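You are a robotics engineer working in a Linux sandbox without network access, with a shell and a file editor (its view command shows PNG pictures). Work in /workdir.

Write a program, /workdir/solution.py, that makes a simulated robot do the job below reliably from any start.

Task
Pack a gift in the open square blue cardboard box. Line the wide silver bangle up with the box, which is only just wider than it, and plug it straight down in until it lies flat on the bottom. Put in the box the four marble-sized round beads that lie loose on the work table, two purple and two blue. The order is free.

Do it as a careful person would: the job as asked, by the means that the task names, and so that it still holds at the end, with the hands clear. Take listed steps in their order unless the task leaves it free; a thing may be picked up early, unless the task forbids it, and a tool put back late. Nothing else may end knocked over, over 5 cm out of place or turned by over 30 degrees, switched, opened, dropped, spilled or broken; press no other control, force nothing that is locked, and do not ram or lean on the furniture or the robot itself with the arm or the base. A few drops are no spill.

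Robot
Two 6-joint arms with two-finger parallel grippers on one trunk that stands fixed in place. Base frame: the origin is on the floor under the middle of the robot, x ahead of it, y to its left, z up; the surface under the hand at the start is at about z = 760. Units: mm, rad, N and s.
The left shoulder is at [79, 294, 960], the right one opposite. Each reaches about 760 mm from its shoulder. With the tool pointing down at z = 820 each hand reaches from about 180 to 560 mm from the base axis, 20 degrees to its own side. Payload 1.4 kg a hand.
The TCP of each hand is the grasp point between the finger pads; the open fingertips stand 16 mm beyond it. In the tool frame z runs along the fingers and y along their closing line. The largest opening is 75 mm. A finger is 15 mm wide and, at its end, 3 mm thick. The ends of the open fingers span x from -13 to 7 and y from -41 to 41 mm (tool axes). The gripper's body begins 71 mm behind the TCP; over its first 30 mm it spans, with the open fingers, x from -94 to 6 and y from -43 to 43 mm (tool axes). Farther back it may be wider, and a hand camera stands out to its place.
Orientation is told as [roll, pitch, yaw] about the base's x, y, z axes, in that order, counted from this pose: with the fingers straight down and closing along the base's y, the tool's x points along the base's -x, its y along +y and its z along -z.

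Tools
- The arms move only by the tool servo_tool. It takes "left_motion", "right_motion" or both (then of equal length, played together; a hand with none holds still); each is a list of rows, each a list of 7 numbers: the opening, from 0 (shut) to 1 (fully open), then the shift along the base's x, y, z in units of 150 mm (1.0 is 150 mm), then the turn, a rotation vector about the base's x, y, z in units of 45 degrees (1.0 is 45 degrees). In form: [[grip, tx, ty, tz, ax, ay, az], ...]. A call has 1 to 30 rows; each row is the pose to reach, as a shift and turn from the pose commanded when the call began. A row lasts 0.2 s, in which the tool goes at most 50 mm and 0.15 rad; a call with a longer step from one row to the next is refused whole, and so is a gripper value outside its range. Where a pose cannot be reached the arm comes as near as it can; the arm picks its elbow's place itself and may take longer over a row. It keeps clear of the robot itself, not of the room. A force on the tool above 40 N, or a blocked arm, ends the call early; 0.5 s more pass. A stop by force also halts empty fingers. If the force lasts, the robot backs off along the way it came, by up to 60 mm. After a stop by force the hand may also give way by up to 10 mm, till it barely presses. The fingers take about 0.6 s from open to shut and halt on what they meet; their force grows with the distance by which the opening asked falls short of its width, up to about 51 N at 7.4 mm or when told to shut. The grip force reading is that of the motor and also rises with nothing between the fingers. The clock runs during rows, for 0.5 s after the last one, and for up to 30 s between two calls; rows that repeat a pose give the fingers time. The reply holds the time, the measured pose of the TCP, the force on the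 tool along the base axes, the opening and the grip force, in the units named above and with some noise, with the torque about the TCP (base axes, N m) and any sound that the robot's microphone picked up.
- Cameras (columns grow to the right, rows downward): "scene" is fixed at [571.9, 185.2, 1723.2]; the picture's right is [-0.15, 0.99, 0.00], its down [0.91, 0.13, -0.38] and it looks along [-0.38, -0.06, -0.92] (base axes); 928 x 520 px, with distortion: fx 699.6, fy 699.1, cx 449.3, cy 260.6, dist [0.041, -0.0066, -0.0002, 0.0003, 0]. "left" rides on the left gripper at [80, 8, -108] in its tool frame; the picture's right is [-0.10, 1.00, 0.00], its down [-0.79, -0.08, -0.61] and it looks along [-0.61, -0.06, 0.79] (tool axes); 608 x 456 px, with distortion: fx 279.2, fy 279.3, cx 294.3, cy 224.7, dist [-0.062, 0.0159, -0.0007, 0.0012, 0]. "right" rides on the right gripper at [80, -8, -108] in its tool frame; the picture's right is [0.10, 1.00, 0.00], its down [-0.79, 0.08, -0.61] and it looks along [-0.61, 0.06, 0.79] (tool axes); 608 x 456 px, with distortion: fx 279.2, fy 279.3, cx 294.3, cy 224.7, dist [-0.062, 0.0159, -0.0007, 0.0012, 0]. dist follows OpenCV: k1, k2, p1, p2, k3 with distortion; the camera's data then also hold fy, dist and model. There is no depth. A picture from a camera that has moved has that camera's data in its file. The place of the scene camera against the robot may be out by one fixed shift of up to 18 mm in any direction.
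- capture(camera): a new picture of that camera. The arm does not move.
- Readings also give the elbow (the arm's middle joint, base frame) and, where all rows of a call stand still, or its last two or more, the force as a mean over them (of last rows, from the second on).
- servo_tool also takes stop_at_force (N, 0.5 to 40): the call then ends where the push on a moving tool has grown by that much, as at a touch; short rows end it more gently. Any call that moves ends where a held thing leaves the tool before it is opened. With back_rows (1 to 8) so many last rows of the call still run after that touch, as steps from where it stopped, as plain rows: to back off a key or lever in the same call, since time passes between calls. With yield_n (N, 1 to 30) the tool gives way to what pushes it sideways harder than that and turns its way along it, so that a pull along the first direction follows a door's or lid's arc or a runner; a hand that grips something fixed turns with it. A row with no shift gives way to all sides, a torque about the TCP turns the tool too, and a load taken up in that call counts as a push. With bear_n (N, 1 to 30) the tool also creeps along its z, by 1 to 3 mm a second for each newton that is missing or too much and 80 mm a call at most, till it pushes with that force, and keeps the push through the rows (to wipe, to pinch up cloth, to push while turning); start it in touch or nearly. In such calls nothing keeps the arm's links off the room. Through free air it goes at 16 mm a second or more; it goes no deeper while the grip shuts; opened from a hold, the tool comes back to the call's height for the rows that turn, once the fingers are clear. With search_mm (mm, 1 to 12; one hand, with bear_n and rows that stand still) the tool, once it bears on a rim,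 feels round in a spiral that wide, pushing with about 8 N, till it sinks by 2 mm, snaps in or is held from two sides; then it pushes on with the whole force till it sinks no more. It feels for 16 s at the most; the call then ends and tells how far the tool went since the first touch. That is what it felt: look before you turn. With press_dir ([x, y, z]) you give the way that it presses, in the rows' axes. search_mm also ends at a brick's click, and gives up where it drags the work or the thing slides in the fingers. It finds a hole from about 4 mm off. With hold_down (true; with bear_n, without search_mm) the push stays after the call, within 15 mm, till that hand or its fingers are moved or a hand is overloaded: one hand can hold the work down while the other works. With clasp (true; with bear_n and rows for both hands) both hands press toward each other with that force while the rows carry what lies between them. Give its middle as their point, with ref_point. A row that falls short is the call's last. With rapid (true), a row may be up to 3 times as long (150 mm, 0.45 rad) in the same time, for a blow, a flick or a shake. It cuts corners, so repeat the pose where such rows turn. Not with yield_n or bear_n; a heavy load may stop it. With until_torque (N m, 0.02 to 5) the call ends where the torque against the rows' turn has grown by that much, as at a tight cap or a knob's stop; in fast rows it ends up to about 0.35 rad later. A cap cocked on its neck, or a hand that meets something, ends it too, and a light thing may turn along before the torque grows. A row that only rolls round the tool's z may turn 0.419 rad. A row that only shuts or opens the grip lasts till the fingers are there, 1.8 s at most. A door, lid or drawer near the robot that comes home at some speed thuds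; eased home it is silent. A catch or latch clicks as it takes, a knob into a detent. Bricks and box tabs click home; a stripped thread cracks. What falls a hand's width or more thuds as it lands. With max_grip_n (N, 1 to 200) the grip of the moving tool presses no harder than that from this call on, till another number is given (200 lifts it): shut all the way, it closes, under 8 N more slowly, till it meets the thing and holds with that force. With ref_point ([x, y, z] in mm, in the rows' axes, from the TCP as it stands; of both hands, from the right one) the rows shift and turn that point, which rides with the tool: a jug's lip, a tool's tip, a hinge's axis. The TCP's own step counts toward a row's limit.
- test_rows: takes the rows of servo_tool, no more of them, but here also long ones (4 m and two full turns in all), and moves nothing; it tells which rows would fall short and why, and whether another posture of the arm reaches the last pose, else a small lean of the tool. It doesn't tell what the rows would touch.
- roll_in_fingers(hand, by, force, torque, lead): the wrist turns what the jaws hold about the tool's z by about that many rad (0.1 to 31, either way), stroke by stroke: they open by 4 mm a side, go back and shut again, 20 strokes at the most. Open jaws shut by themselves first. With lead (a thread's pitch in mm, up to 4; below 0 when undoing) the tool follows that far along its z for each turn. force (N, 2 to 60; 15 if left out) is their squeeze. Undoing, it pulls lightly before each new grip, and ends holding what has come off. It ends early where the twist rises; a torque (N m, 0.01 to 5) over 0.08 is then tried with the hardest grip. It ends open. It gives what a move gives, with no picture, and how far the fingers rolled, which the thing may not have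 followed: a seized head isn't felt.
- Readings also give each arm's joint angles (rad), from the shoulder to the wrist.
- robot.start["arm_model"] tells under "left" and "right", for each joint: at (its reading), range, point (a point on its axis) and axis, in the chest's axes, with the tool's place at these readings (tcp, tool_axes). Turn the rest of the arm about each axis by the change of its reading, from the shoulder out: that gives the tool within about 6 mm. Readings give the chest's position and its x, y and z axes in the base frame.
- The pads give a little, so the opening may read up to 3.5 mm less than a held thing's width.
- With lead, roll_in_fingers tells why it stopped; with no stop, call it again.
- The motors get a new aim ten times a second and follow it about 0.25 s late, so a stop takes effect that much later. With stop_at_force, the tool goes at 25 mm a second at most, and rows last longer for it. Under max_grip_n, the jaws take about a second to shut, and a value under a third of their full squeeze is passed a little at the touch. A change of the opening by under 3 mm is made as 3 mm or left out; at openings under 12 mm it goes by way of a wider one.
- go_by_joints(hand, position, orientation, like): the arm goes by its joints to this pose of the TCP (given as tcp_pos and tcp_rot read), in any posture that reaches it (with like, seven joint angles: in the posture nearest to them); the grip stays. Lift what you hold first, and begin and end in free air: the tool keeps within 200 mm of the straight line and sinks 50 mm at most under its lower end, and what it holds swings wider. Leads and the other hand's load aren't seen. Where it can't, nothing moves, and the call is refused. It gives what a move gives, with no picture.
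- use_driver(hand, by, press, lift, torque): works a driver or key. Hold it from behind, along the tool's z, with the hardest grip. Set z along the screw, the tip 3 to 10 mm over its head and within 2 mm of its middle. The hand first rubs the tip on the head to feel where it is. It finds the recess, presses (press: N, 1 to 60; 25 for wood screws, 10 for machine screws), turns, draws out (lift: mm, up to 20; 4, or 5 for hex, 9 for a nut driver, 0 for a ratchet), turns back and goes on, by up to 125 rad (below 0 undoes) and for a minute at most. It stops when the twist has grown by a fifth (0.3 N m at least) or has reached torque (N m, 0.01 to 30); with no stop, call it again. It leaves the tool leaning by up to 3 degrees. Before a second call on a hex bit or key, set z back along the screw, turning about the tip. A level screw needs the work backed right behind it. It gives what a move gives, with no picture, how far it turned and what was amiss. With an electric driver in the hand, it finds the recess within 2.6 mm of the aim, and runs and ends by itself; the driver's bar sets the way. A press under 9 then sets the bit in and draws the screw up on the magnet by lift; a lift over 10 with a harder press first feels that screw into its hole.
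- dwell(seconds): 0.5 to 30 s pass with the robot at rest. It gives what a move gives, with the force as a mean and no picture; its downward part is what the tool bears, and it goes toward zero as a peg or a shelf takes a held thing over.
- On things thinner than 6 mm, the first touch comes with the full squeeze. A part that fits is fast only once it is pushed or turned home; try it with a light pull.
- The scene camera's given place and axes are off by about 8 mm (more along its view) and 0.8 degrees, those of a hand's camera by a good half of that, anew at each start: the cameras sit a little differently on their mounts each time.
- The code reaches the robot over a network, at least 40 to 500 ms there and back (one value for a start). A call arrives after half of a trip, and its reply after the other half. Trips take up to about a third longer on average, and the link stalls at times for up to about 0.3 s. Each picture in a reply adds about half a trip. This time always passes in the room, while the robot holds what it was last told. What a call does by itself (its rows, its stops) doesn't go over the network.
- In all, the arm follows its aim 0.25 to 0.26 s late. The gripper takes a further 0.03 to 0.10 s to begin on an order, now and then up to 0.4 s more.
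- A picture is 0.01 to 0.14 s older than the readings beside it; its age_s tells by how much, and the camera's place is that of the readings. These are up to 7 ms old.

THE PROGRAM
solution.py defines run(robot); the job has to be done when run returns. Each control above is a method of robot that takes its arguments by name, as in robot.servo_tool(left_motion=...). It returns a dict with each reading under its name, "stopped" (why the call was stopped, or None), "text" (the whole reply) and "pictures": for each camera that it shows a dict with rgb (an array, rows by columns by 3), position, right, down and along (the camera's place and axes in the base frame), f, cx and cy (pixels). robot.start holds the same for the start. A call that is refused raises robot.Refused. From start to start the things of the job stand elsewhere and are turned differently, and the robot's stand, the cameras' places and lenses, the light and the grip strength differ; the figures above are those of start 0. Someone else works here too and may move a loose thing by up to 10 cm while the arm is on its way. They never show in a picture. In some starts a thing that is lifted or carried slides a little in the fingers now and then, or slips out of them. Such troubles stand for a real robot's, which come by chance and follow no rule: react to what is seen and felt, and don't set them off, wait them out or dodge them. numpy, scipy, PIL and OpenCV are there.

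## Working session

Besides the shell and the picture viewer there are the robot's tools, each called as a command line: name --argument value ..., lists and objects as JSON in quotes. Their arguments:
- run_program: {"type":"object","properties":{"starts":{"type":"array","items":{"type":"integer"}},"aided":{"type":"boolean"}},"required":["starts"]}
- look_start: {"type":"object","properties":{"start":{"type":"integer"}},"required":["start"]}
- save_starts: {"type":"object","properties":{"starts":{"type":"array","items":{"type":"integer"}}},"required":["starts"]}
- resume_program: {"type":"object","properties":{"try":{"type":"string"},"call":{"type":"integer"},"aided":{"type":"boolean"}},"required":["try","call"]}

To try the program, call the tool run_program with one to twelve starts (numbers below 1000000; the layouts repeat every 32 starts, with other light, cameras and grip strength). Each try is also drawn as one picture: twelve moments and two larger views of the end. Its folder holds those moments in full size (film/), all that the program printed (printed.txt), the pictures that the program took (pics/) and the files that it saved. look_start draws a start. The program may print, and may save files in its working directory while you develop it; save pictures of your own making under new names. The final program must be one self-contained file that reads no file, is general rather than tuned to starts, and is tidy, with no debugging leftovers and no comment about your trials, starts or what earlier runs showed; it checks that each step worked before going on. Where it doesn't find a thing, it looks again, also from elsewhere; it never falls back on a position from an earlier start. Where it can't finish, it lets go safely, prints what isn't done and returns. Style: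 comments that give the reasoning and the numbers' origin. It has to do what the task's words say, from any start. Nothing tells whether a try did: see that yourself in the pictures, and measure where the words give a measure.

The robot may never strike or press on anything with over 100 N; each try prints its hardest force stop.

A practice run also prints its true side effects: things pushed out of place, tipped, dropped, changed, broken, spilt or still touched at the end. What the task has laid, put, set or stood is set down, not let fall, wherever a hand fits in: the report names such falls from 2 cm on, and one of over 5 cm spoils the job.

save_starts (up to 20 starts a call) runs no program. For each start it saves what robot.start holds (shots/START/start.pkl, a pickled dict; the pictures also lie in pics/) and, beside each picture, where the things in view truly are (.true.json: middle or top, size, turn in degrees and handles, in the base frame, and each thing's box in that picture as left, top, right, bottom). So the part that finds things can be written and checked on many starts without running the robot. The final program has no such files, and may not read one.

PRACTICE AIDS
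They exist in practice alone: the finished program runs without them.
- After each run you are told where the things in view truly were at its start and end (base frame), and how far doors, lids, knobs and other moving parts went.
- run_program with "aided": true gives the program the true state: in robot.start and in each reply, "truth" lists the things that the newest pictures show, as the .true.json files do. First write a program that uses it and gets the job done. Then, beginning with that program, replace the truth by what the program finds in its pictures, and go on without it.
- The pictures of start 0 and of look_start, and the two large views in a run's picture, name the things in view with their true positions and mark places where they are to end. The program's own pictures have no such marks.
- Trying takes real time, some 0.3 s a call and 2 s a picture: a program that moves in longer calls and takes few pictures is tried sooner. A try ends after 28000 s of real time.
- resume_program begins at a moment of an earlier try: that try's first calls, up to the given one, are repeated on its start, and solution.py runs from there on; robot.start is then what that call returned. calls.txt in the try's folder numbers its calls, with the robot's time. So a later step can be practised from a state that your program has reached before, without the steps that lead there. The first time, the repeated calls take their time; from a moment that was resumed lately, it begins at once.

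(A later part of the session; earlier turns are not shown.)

View /workdir/dev/m0.png

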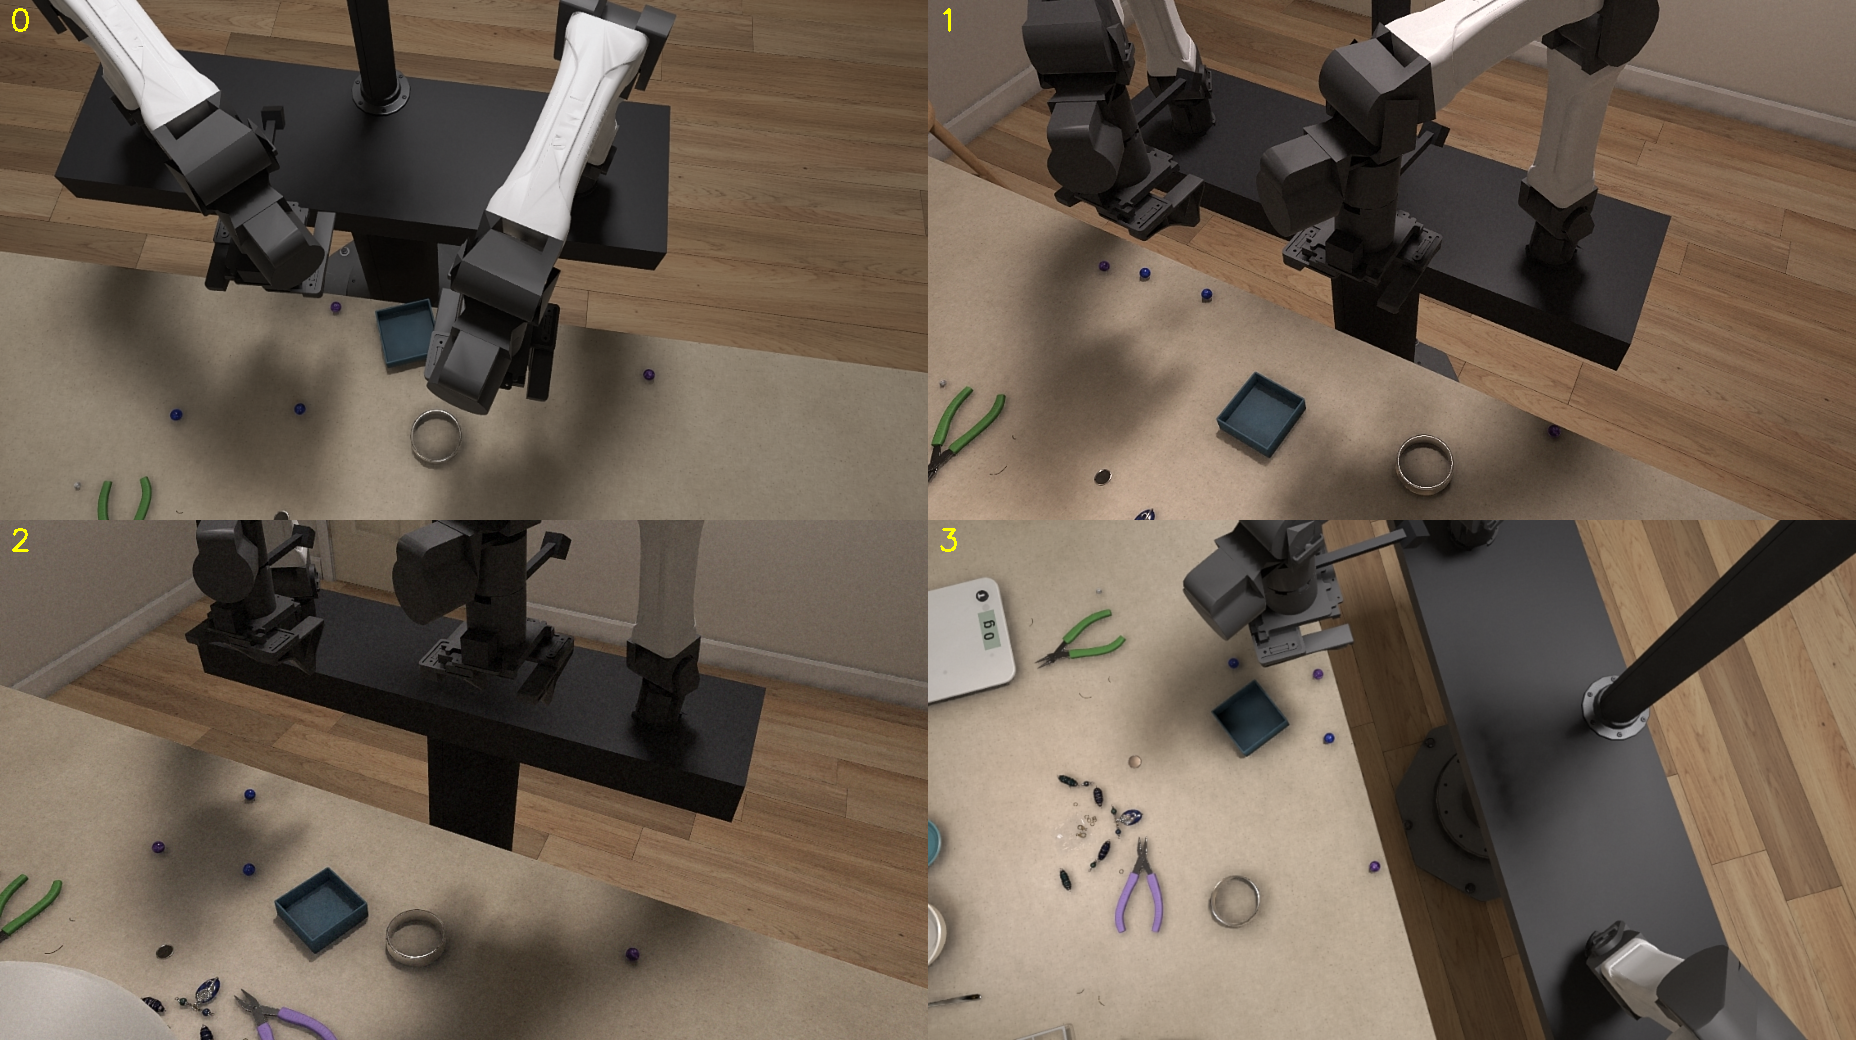

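View /workdir/dev/m1.png

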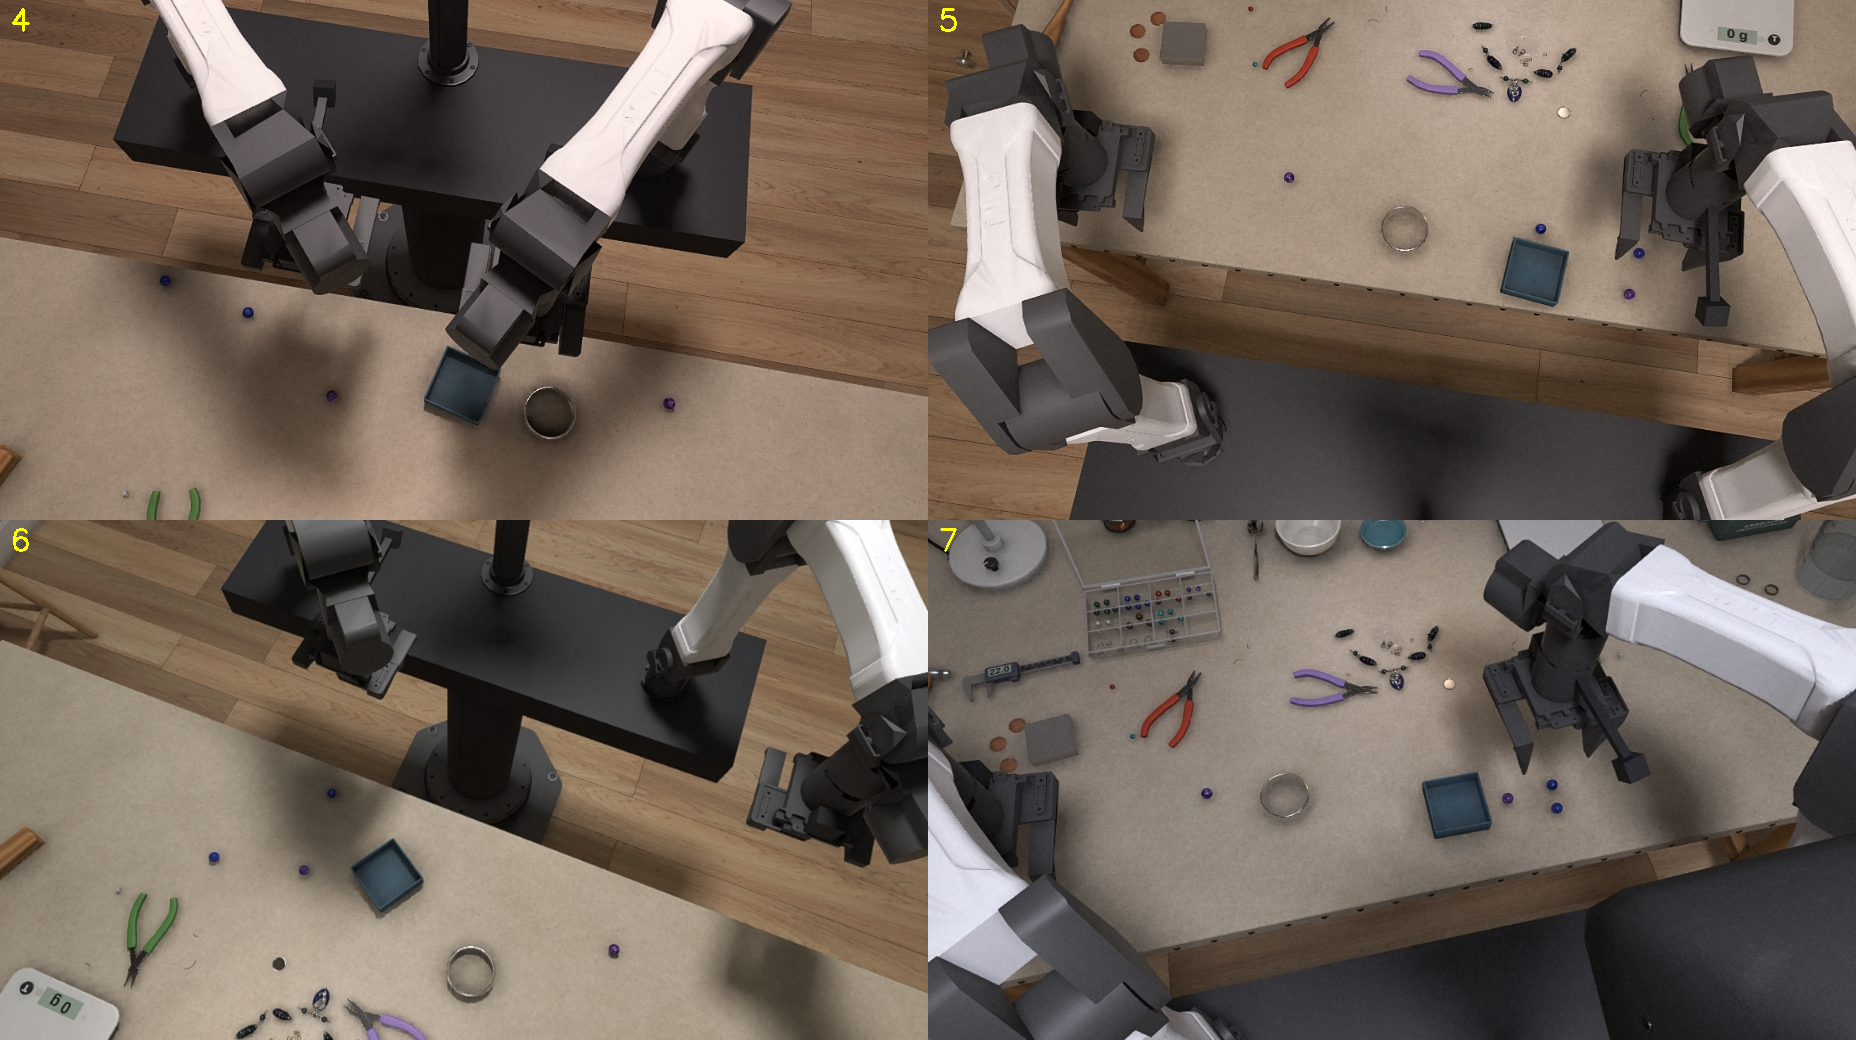

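View /workdir/dev/m2.png

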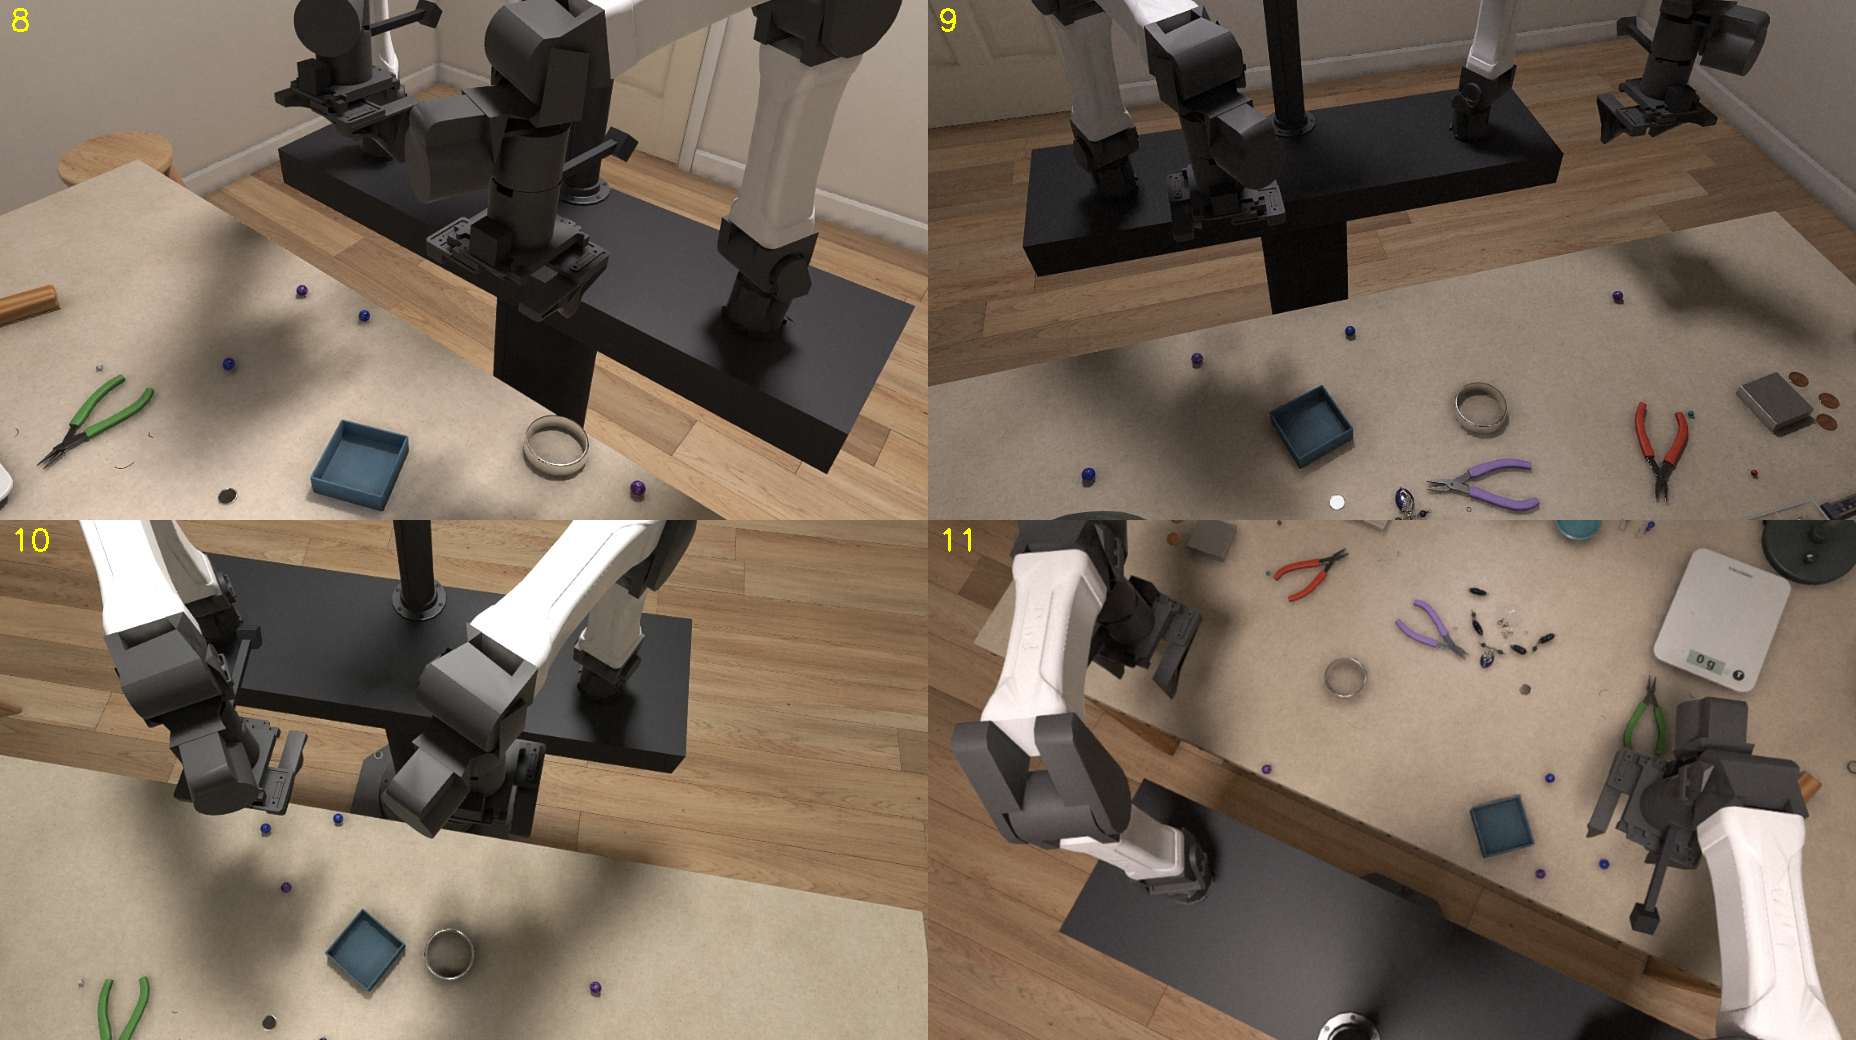

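View /workdir/dev/m3.png

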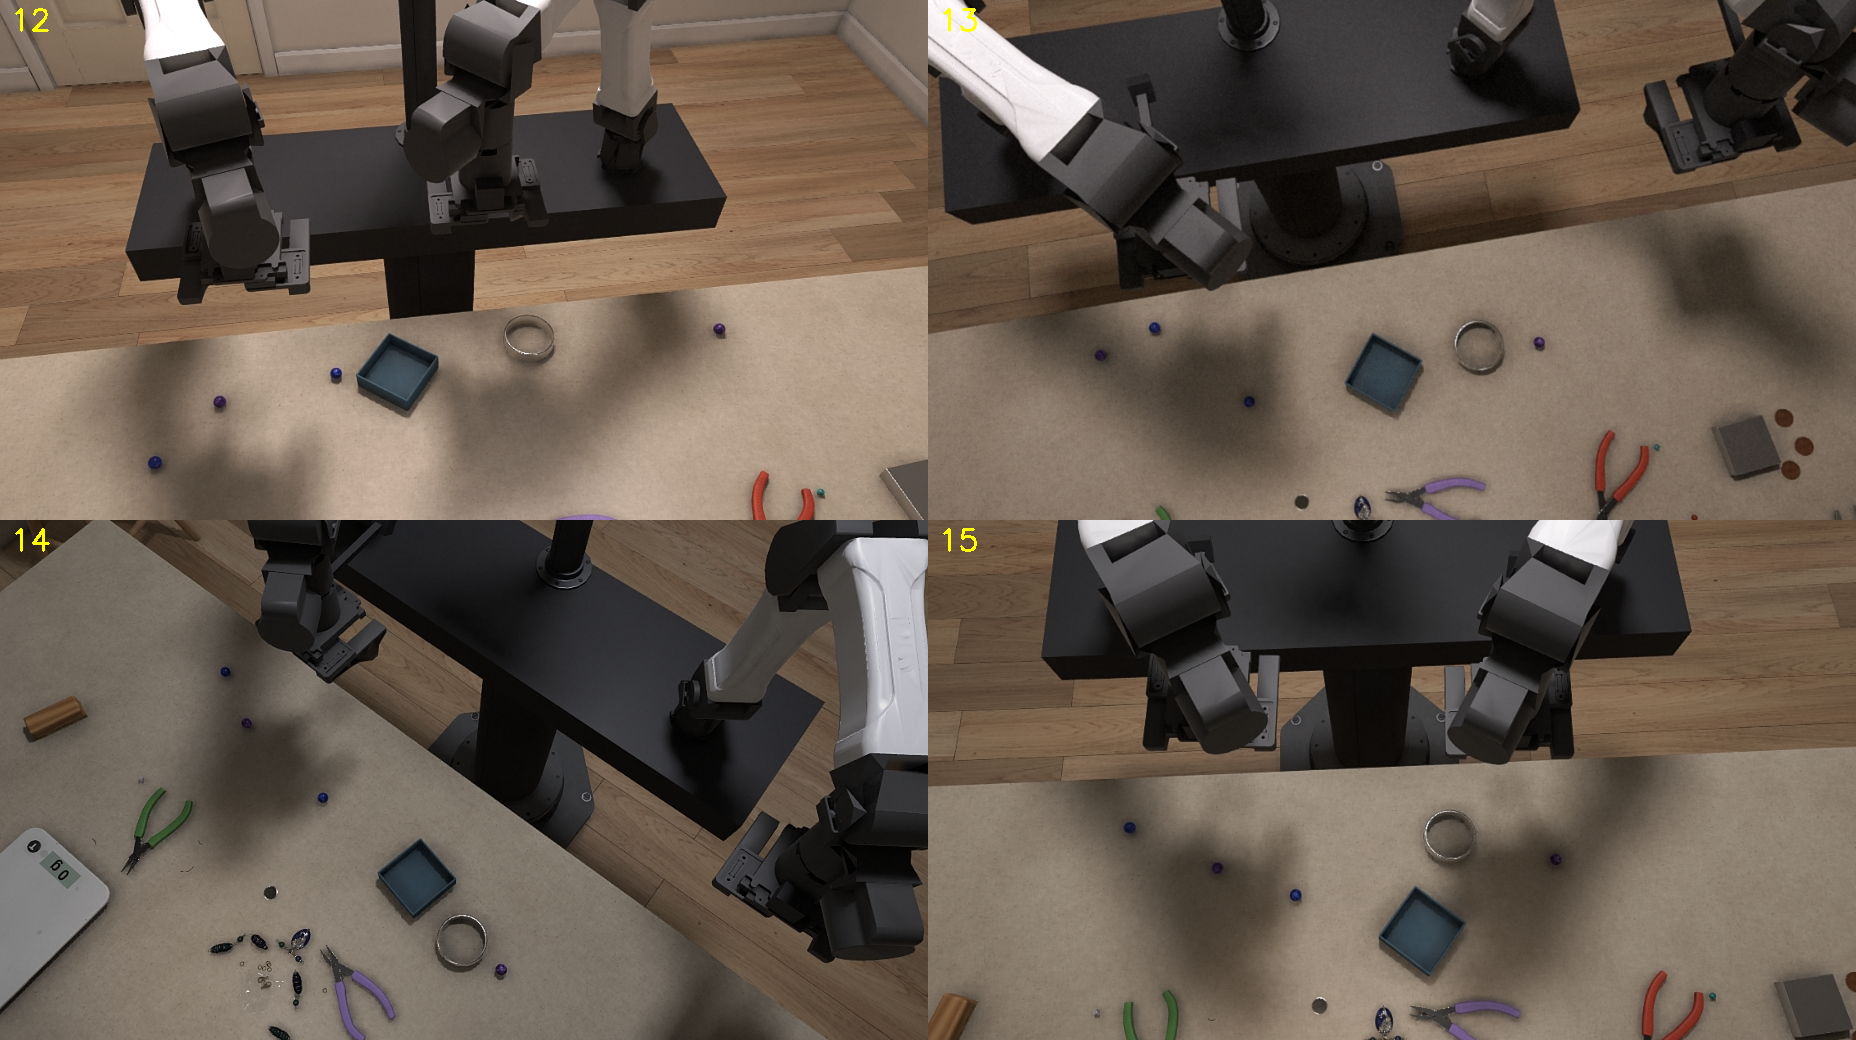

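```bash
cd /workdir; python3 - <<'E'
import pickle,cv2,numpy as np
ims=[]
for i,c in [(4,'left'),(8,'left'),(12,'left'),(12,'right'),(7,'right'),(15,'left')]:
    s=pickle.load(open(f'/workdir/shots/{i}/start.pkl','rb'))
    im=s['pictures'][c]['rgb'][:,:,::-1].copy()
    cv2.putText(im,f'{i}{c}',(10,30),0,1,(0,255,255),2)
    ims.append(im)
cv2.imwrite(f'/workdir/dev/v.png',np.vstack([np.hstack(ims[:3]),np.hstack(ims[3:])]))
s=pickle.load(open(f'/workdir/shots/8/start.pkl','rb'))
im=s['pictures']['scene']['rgb'][:,:,::-1]
cv2.imwrite('/workdir/dev/v2.png',cv2.resize(im[380:520,290:660],None,fx=4,fy=4,interpolation=cv2.INTER_CUBIC))
for i in range(16):
    s=pickle.load(open(f'/workdir/shots/{i}/start.pkl','rb'))
    for c in ['scene','left','right']:
        p=s['pictures'][c]; print(i,c,p['f'],p['fy'],p['cx'],p['cy'],p['dist'],end=' | ')
    print()
E
```

```text
0 scene 699.6 699.1 449.3 260.6 [ 0.041  -0.0066 -0.0002  0.0003  0.    ] | 0 left 279.2 279.3 294.3 224.7 [-0.062   0.0159 -0.0007  0.0012  0.    ] | 0 right 279.2 279.3 294.3 224.7 [-0.062   0.0159 -0.0007  0.0012  0.    ] | 
1 scene 674.2 673.7 449.3 260.6 [ 0.041  -0.0066 -0.0002  0.0003  0.    ] | 1 left 279.2 279.3 294.3 224.7 [-0.062   0.0159 -0.0007  0.0012  0.    ] | 1 right 279.2 279.3 294.3 224.7 [-0.062   0.0159 -0.0007  0.0012  0.    ] | 
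2 scene 699.6 699.1 449.3 260.6 [ 0.041  -0.0066 -0.0002  0.0003  0.    ] | 2 left 279.2 279.3 294.3 224.7 [-0.062   0.0159 -0.0007  0.0012  0.    ] | 2 right 279.2 279.3 294.3 224.7 [-0.062   0.0159 -0.0007  0.0012  0.    ] | 
3 scene 699.6 699.1 449.3 260.6 [ 0.041  -0.0066 -0.0002  0.0003  0.    ] | 3 left 279.2 279.3 294.3 224.7 [-0.062   0.0159 -0.0007  0.0012  0.    ] | 3 right 279.2 279.3 294.3 224.7 [-0.062   0.0159 -0.0007  0.0012  0.    ] | 
4 scene 699.6 699.1 449.3 260.6 [ 0.041  -0.0066 -0.0002  0.0003  0.    ] | 4 left 279.2 279.3 294.3 224.7 [-0.062   0.0159 -0.0007  0.0012  0.    ] | 4 right 279.2 279.3 294.3 224.7 [-0.062   0.0159 -0.0007  0.0012  0.    ] | 
5 scene 699.6 699.1 449.3 260.6 [ 0.041  -0.0066 -0.0002  0.0003  0.    ] | 5 left 279.2 279.3 294.3 224.7 [-0.062   0.0159 -0.0007  0.0012  0.    ] | 5 right 279.2 279.3 294.3 224.7 [-0.062   0.0159 -0.0007  0.0012  0.    ] | 
6 scene 654.0 653.6 449.3 260.6 [ 0.041  -0.0066 -0.0002  0.0003  0.    ] | 6 left 279.2 279.3 294.3 224.7 [-0.062   0.0159 -0.0007  0.0012  0.    ] | 6 right 279.2 279.3 294.3 224.7 [-0.062   0.0159 -0.0007  0.0012  0.    ] | 
7 scene 699.6 699.1 449.3 260.6 [ 0.041  -0.0066 -0.0002  0.0003  0.    ] | 7 left 279.2 279.3 294.3 224.7 [-0.062   0.0159 -0.0007  0.0012  0.    ] | 7 right 279.2 279.3 294.3 224.7 [-0.062   0.0159 -0.0007  0.0012  0.    ] | 
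8 scene 699.6 699.1 449.3 260.6 [ 0.041  -0.0066 -0.0002  0.0003  0.    ] | 8 left 279.2 279.3 294.3 224.7 [-0.062   0.0159 -0.0007  0.0012  0.    ] | 8 right 279.2 279.3 294.3 224.7 [-0.062   0.0159 -0.0007  0.0012  0.    ] | 
9 scene 678.4 677.9 449.3 260.6 [ 0.041  -0.0066 -0.0002  0.0003  0.    ] | 9 left 279.2 279.3 294.3 224.7 [-0.062   0.0159 -0.0007  0.0012  0.    ] | 9 right 279.2 279.3 294.3 224.7 [-0.062   0.0159 -0.0007  0.0012  0.    ] | 
10 scene 616.8 616.4 449.3 260.6 [ 0.041  -0.0066 -0.0002  0.0003  0.    ] | 10 left 279.2 279.3 294.3 224.7 [-0.062   0.0159 -0.0007  0.0012  0.    ] | 10 right 279.2 279.3 294.3 224.7 [-0.062   0.0159 -0.0007  0.0012  0.    ] | 
11 scene 634.5 634.1 449.3 260.6 [ 0.041  -0.0066 -0.0002  0.0003  0.    ] | 11 left 279.2 279.3 294.3 224.7 [-0.062   0.0159 -0.0007  0.0012  0.    ] | 11 right 279.2 279.3 294.3 224.7 [-0.062   0.0159 -0.0007  0.0012  0.    ] | 
12 scene 699.6 699.1 449.3 260.6 [ 0.041  -0.0066 -0.0002  0.0003  0.    ] | 12 left 279.2 279.3 294.3 224.7 [-0.062   0.0159 -0.0007  0.0012  0.    ] | 12 right 279.2 279.3 294.3 224.7 [-0.062   0.0159 -0.0007  0.0012  0.    ] | 
13 scene 699.6 699.1 449.3 260.6 [ 0.041  -0.0066 -0.0002  0.0003  0.    ] | 13 left 279.2 279.3 294.3 224.7 [-0.062   0.0159 -0.0007  0.0012  0.    ] | 13 right 279.2 279.3 294.3 224.7 [-0.062   0.0159 -0.0007  0.0012  0.    ] | 
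14 scene 699.6 699.1 449.3 260.6 [ 0.041  -0.0066 -0.0002  0.0003  0.    ] | 14 left 279.2 279.3 294.3 224.7 [-0.062   0.0159 -0.0007  0.0012  0.    ] | 14 right 279.2 279.3 294.3 224.7 [-0.062   0.0159 -0.0007  0.0012  0.    ] | 
15 scene 698.5 698.0 449.3 260.6 [ 0.041  -0.0066 -0.0002  0.0003  0.    ] | 15 left 279.2 279.3 294.3 224.7 [-0.062   0.0159 -0.0007  0.0012  0.    ] | 15 right 279.2 279.3 294.3 224.7 [-0.062   0.0159 -0.0007  0.0012  0.    ] | 
```

View /workdir/dev/v.png

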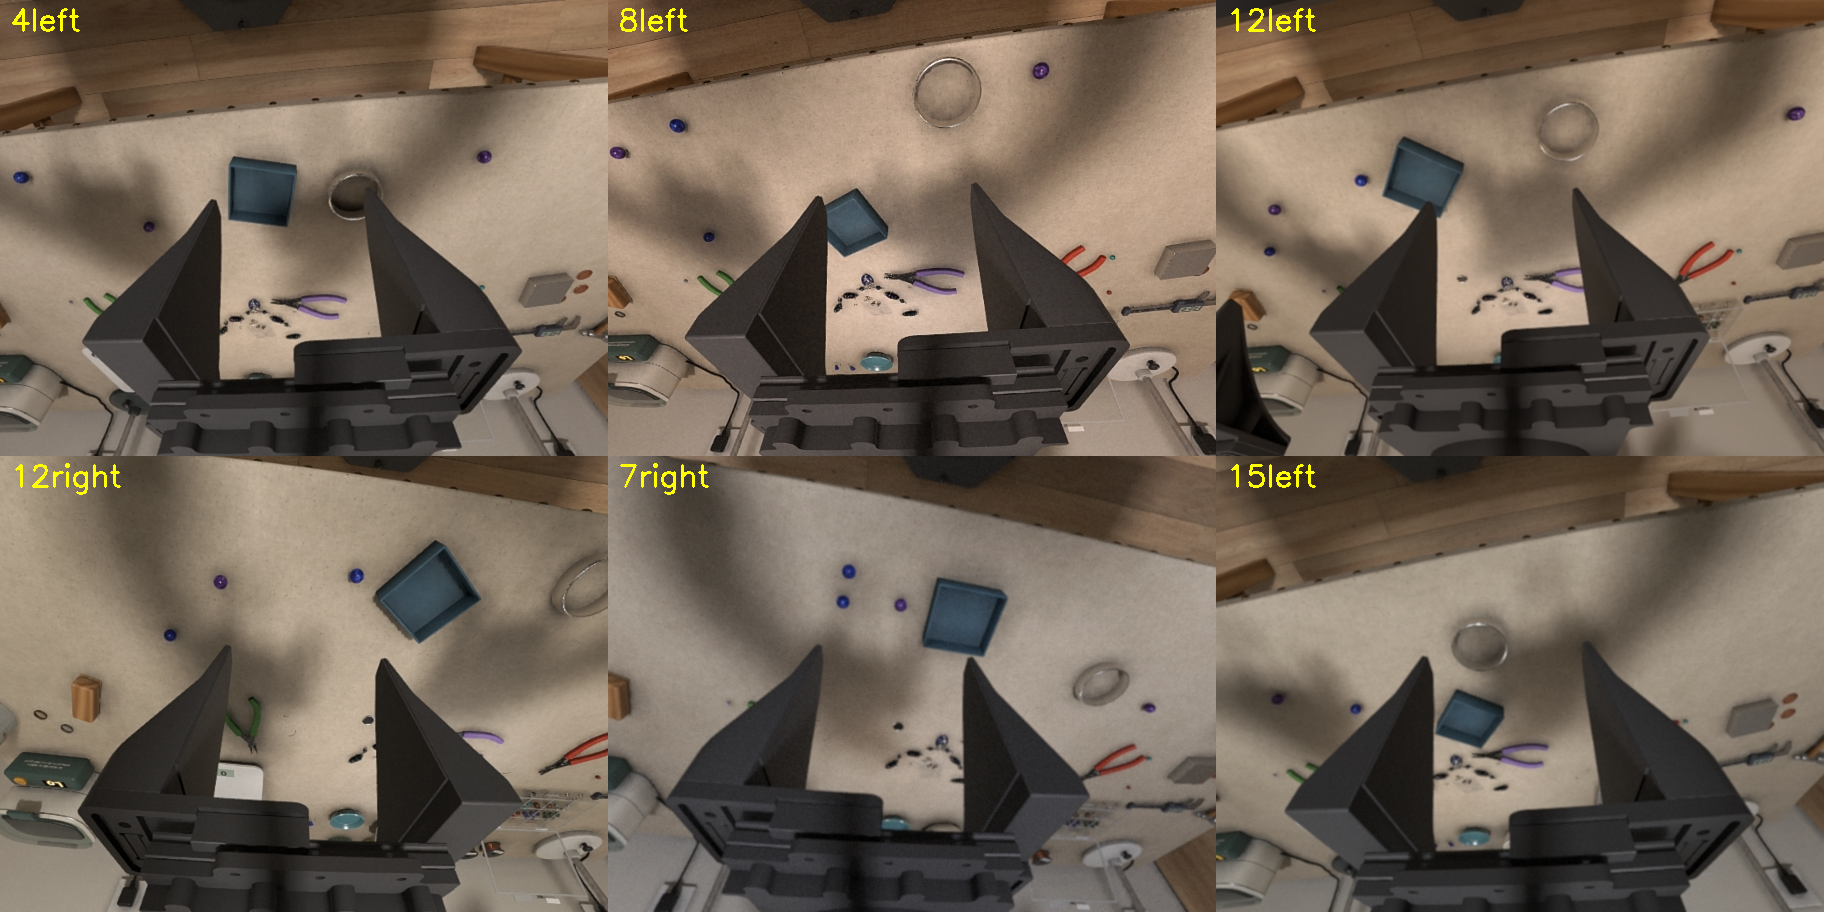

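View /workdir/dev/v2.png

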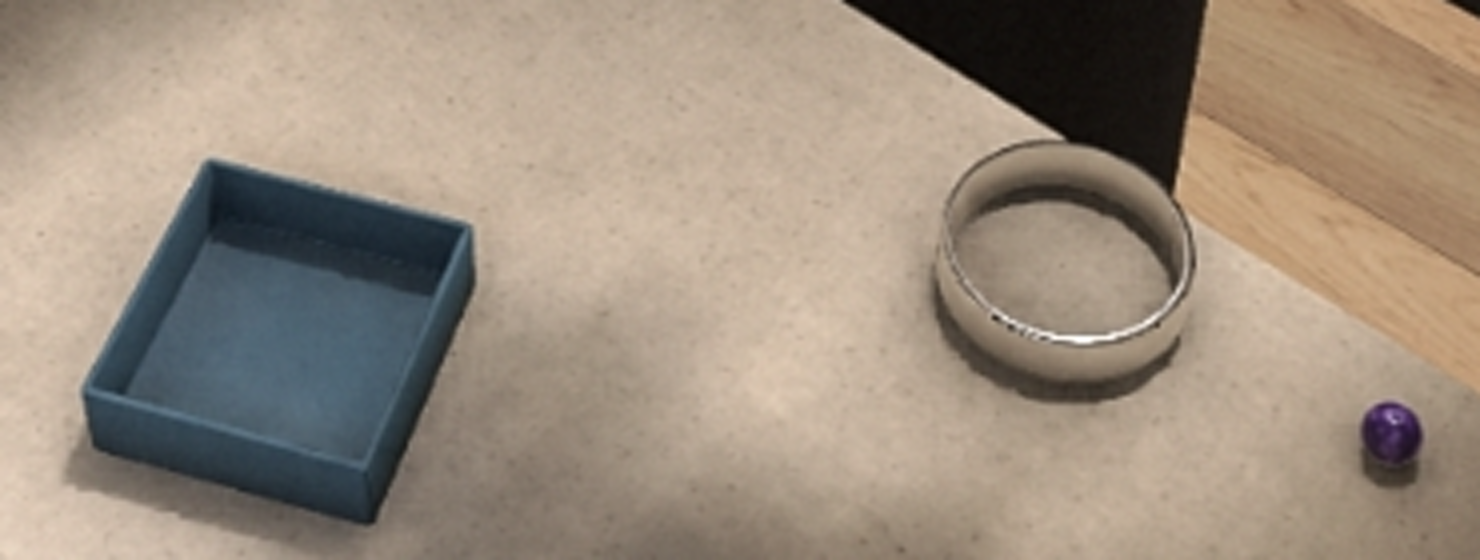

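```bash
cd /workdir; cat > dev/base.py <<'E'
import numpy as np, pickle, time
from scipy.spatial.transform import Rotation as Rot
DOWN=np.diag([-1.,1.,-1.])
def rpy2R(r): return Rot.from_euler('xyz',r).as_matrix()@DOWN
class Rec:
    def __init__(s,robot):
        s.r=robot; s.log=[('start',{},robot.start)]; s.last=robot.start
        s.cmd={h:(np.array(robot.start[h+'_tcp_pos'],float),rpy2R(robot.start[h+'_tcp_rot'])) for h in('left','right')}
        s.grip={'left':1.,'right':1.}
    def call(s,name,tag='',**k):
        t=time.time()
        rep=getattr(s.r,name)(**k)
        s.log.append((tag or name,k,rep)); s.last=rep
        return rep
    def pose(s,h): return np.array(s.last[h+'_tcp_pos'],float),rpy2R(s.last[h+'_tcp_rot'])
    def rel(s,h,d,rv=(0,0,0),g=None,step=30.,hold=0,tag='',**k):
        if g is not None: s.grip[h]=g
        d=np.array(d,float); rv=np.array(rv,float)
        n=int(max(1,np.ceil(np.linalg.norm(d)/step),np.ceil(np.linalg.norm(rv)/0.12)))
        rows=[[s.grip[h],*(d*i/n/150),*(rv*i/n/(np.pi/4))] for i in range(1,n+1)]
        rows+=[rows[-1]]*hold
        rows=[[float(x) for x in r] for r in rows]
        rep=s.call('servo_tool',tag,**{h+'_motion':rows},**k)
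        p,R=s.cmd[h]; s.cmd[h]=(p+d,Rot.from_rotvec(rv).as_matrix()@R)
        q,Q=s.pose(h)
        print(f"{tag:10s} t={rep['t']:.1f} {h[0]} cmd",np.round(s.cmd[h][0],1),'err',np.round(q-s.cmd[h][0],1),'rot',np.round(np.degrees(Rot.from_matrix(Q@s.cmd[h][1].T).as_rotvec()),1),'F',rep[h+'_force'],'w',rep[h+'_width'],rep[h+'_grasp_force'],rep['stopped'] or '',list(rep.get('pictures',{})))
        return rep
    def to(s,h,p,rpy,**k):
        c,R=s.cmd[h]
        return s.rel(h,np.array(p)-c,Rot.from_matrix(rpy2R(rpy)@R.T).as_rotvec(),**k)
    def save(s):
        import cv2
        out=[]
        for tag,k,rep in s.log:
            rep=dict(rep); pics={}
            for c,p in rep.get('pictures',{}).items():
                p=dict(p); p['png']=cv2.imencode('.png',p.pop('rgb'))[1]; pics[c]=p
            rep['pictures']=pics; out.append((tag,k,rep))
        pickle.dump(out,open('log.pkl','wb'))
E
cat > dev/e1.py <<'E'
def run(robot):
    import os; print(os.getcwd(), [a for a in dir(robot) if not a.startswith('_')])
    s=Rec(robot)
    try:
        rep=s.to('right',[300,-300,980],[0,0,0])
        print(rep['text']); print(rep.keys())
        s.to('left',[340,120,900],[0,0,0],tag='a')
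        if not s.last.get('pictures'): s.call('capture',camera='left')
        print(s.last['text']); print(s.last.keys())
        s.rel('left',[0,0,0],g=0.5,hold=2,tag='g.5')
        s.rel('left',[0,0,0],g=0.0,hold=2,tag='g0')
        s.rel('left',[0,0,0],g=1.0,hold=2,tag='g1')
        for ax in range(3):
            for sg in (1,1,1,1,-1,-1,-1,-1):
                d=np.zeros(3); d[ax]=sg*2
                s.rel('left',d,tag='small')
        print(robot.test_rows(left_motion=[[1,1,0,0,0,0,0],[1,2,0,0,0,0,0]]))
    finally:
        s.save()
E
cat dev/base.py dev/e1.py > solution.py
```

```text
(no output)
```

run_program --starts '[0]' --aided true

```text
start 0: the program ran to its end; ended at 31 s after 31 calls; force stops 0; side effects: none; picture: runs/002_start0/film.png
truly, at the start (base frame, mm): silver bangle middle [436.0, 153.0, 769.0], turned 56.0 degrees; gift box middle [299.0, 93.0, 773.0], turned -158.0 degrees; large amethyst bead middle [273.0, -19.0, 768.0], turned 113.0 degrees; large amethyst bead middle [311.0, 436.0, 768.0], turned -63.0 degrees; large lapis bead middle [455.0, -203.0, 768.0], turned 22.0 degrees; large lapis bead middle [425.0, -38.0, 768.0], turned -152.0 degrees; chain-nose pliers middle [580.0, 147.0, 764.0], turned -90.0 degrees; chain-nose pliers handle middle [616.0, 155.0, 764.0], turned to -0.0 degrees (shut 17.0, open 0.0); peacock pendant middle [588.0, 47.0, 766.0], turned -90.0 degrees; round pendant blank middle [566.0, -32.0, 761.0], turned -90.0 degrees; flat-nose pliers middle [607.0, 373.0, 764.0], turned -18.0 degrees; stone bead link middle [609.0, 63.0, 764.0], turned 90.0 degrees; wire-wrapped silk bead middle [633.0, 84.0, 765.0], turned -128.0 degrees; stone bead link middle [609.0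, 32.0, 764.0], turned -90.0 degrees; stone bead link middle [653.0, 100.0, 764.0], turned 45.0 degrees; flat-nose pliers handle middle [610.0, 408.0, 764.0], turned to -0.0 degrees (shut 17.0, open 0.0)
truly, at the end (base frame, mm): silver bangle middle [436.0, 153.0, 769.0], turned 56.0 degrees; gift box middle [299.0, 93.0, 773.0], turned -158.0 degrees; large amethyst bead middle [273.0, -19.0, 768.0], turned 113.0 degrees; large amethyst bead middle [311.0, 436.0, 768.0], turned -63.0 degrees; large lapis bead middle [455.0, -203.0, 768.0], turned 22.0 degrees; large lapis bead middle [425.0, -38.0, 768.0], turned -152.0 degrees; chain-nose pliers middle [580.0, 147.0, 764.0], turned -90.0 degrees; peacock pendant middle [588.0, 47.0, 766.0], turned -90.0 degrees; round pendant blank middle [566.0, -32.0, 761.0], turned -90.0 degrees; stone bead link middle [609.0, 63.0, 764.0], turned 90.0 degrees; chain-nose pliers handle middle [616.0, 155.0, 764.0], turned to -0.0 degrees (shut 17.0, open 0.0); stone bead link middle [609.0, 32.0, 764.0], turned -90.0 degrees; wire-wrapped silk bead middle [633.0, 84.0, 765.0], turned -128.0 degrees; wire-wrapped silk bead middle [626.0, 6.0, 765.0], turned -91.0 degrees; howlite bead middle [560.0, -305.0, 764.0], turned 4.0 degrees; stone bead link middle [653.0, 100.0, 764.0], turned 45.0 degrees
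truly, parts that move: chain-nose pliers handle turns from 17 (shut) to 0 (open) degrees: -0 at the start, -0 to -0 on the way, -0 at the end; flat-nose pliers handle turns from 17 (shut) to 0 (open) degrees: -0 at the start, -0 to -0 on the way, -0 at the end; round-nose pliers handle turns from 17 (shut) to 0 (open) degrees: -0 at the start, -0 to -0 on the way, -0 at the end
s end (1 is at the shoulder); short by 10.0 mm and 0.0 rad; no clear posture reaches the last pose from here)', 'truth': [{'name': 'silver bangle', 'centre': [436.0, 153.0, 769.0], 'size': [71.0, 71.0, 18.0], 'yaw': 56.0, 'tilt': 0, 'foot_top_z': [760.0, 778.0]}, {'name': 'gift box', 'centre': [299.0, 93.0, 773.0], 'size': [80.0, 80.0, 26.0], 'yaw': -158.0, 'tilt': 0, 'foot_top_z': [760.0, 786.0]}, {'name': 'large amethyst bead', 'centre': [273.0, -19.0, 768.0], 'size': [16.0, 16.0, 16.0], 'yaw': 113.0, 'tilt': 0, 'foot_top_z': [760.0, 776.0]}, {'name': 'large amethyst bead', 'centre': [311.0, 436.0, 768.0], 'size': [16.0, 16.0, 16.0], 'yaw': -63.0, 'tilt': 0, 'foot_top_z': [760.0, 776.0]}, {'name': 'large lapis bead', 'centre': [455.0, -203.0, 768.0], 'size': [16.0, 16.0, 16.0], 'yaw': 22.0, 'tilt': 0, 'foot_top_z': [760.0, 776.0]}, {'name': 'large lapis bead', 'centre': [425.0, -38.0, 768.0], 'size': [16.0, 16.0, 16.0], 'yaw': -152.0, 'tilt': 0, 'foot_top_z': [760.0, 776.0]}, {'name': 'chain-nose pliers', 'centre': [580.0, 147.0, 764.0], 'size': [138.0, 22.0, 9.0], 'yaw': -90.0, 'tilt': 0, 'foot_top_z': [760.0, 769.0]}, {'name': 'peacock pendant', 'centre': [588.0, 47.0, 766.0], 'size': [22.0, 38.0, 11.0], 'yaw': -90.0, 'tilt': 0, 'foot_top_z': [760.0, 771.0]}, {'name': 'round pendant blank', 'centre': [566.0, -32.0, 761.0], 'size': [20.0, 20.0, 2.0], 'yaw': -90.0, 'tilt': 0, 'foot_top_z': [760.0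, 762.0]}, {'name': 'stone bead link', 'centre': [609.0, 63.0, 764.0], 'size': [22.0, 8.0, 8.0], 'yaw': 90.0, 'tilt': 10, 'foot_top_z': [758.0, 770.0]}, {'name': 'chain-nose pliers handle', 'centre': [616.0, 155.0, 764.0], 'moves': 'turns', 'axis': [0.0, 0.0, 1.0], 'pivot': [585.0, 109.0, 764.0], 'now': -0.0, 'shut_open': [17.0, 0.0]}, {'name': 'stone bead link', 'centre': [609.0, 32.0, 764.0], 'size': [22.0, 8.0, 8.0], 'yaw': -90.0, 'tilt': 1, 'foot_top_z': [760.0, 768.0]}, {'name': 'wire-wrapped silk bead', 'centre': [633.0, 84.0, 765.0], 'size': [36.0, 11.0, 10.0], 'yaw': -128.0, 'tilt': 1, 'foot_top_z': [759.0, 771.0]}, {'name': 'wire-wrapped silk bead', 'centre': [626.0, 6.0, 765.0], 'size': [35.0, 12.0, 11.0], 'yaw': -91.0, 'tilt': 0, 'foot_top_z': [760.0, 771.0]}, {'name': 'howlite bead', 'centre': [560.0, -305.0, 764.0], 'size': [8.0, 8.0, 8.0], 'yaw': 4.0, 'tilt': 0, 'foot_top_z': [760.0, 768.0]}, {'name': 'stone bead link', 'centre': [653.0, 100.0, 764.0], 'size': [22.0, 8.0, 8.0], 'yaw': 45.0, 'tilt': 0, 'foot_top_z': [760.0, 768.0]}], 'pictures': {}}
```

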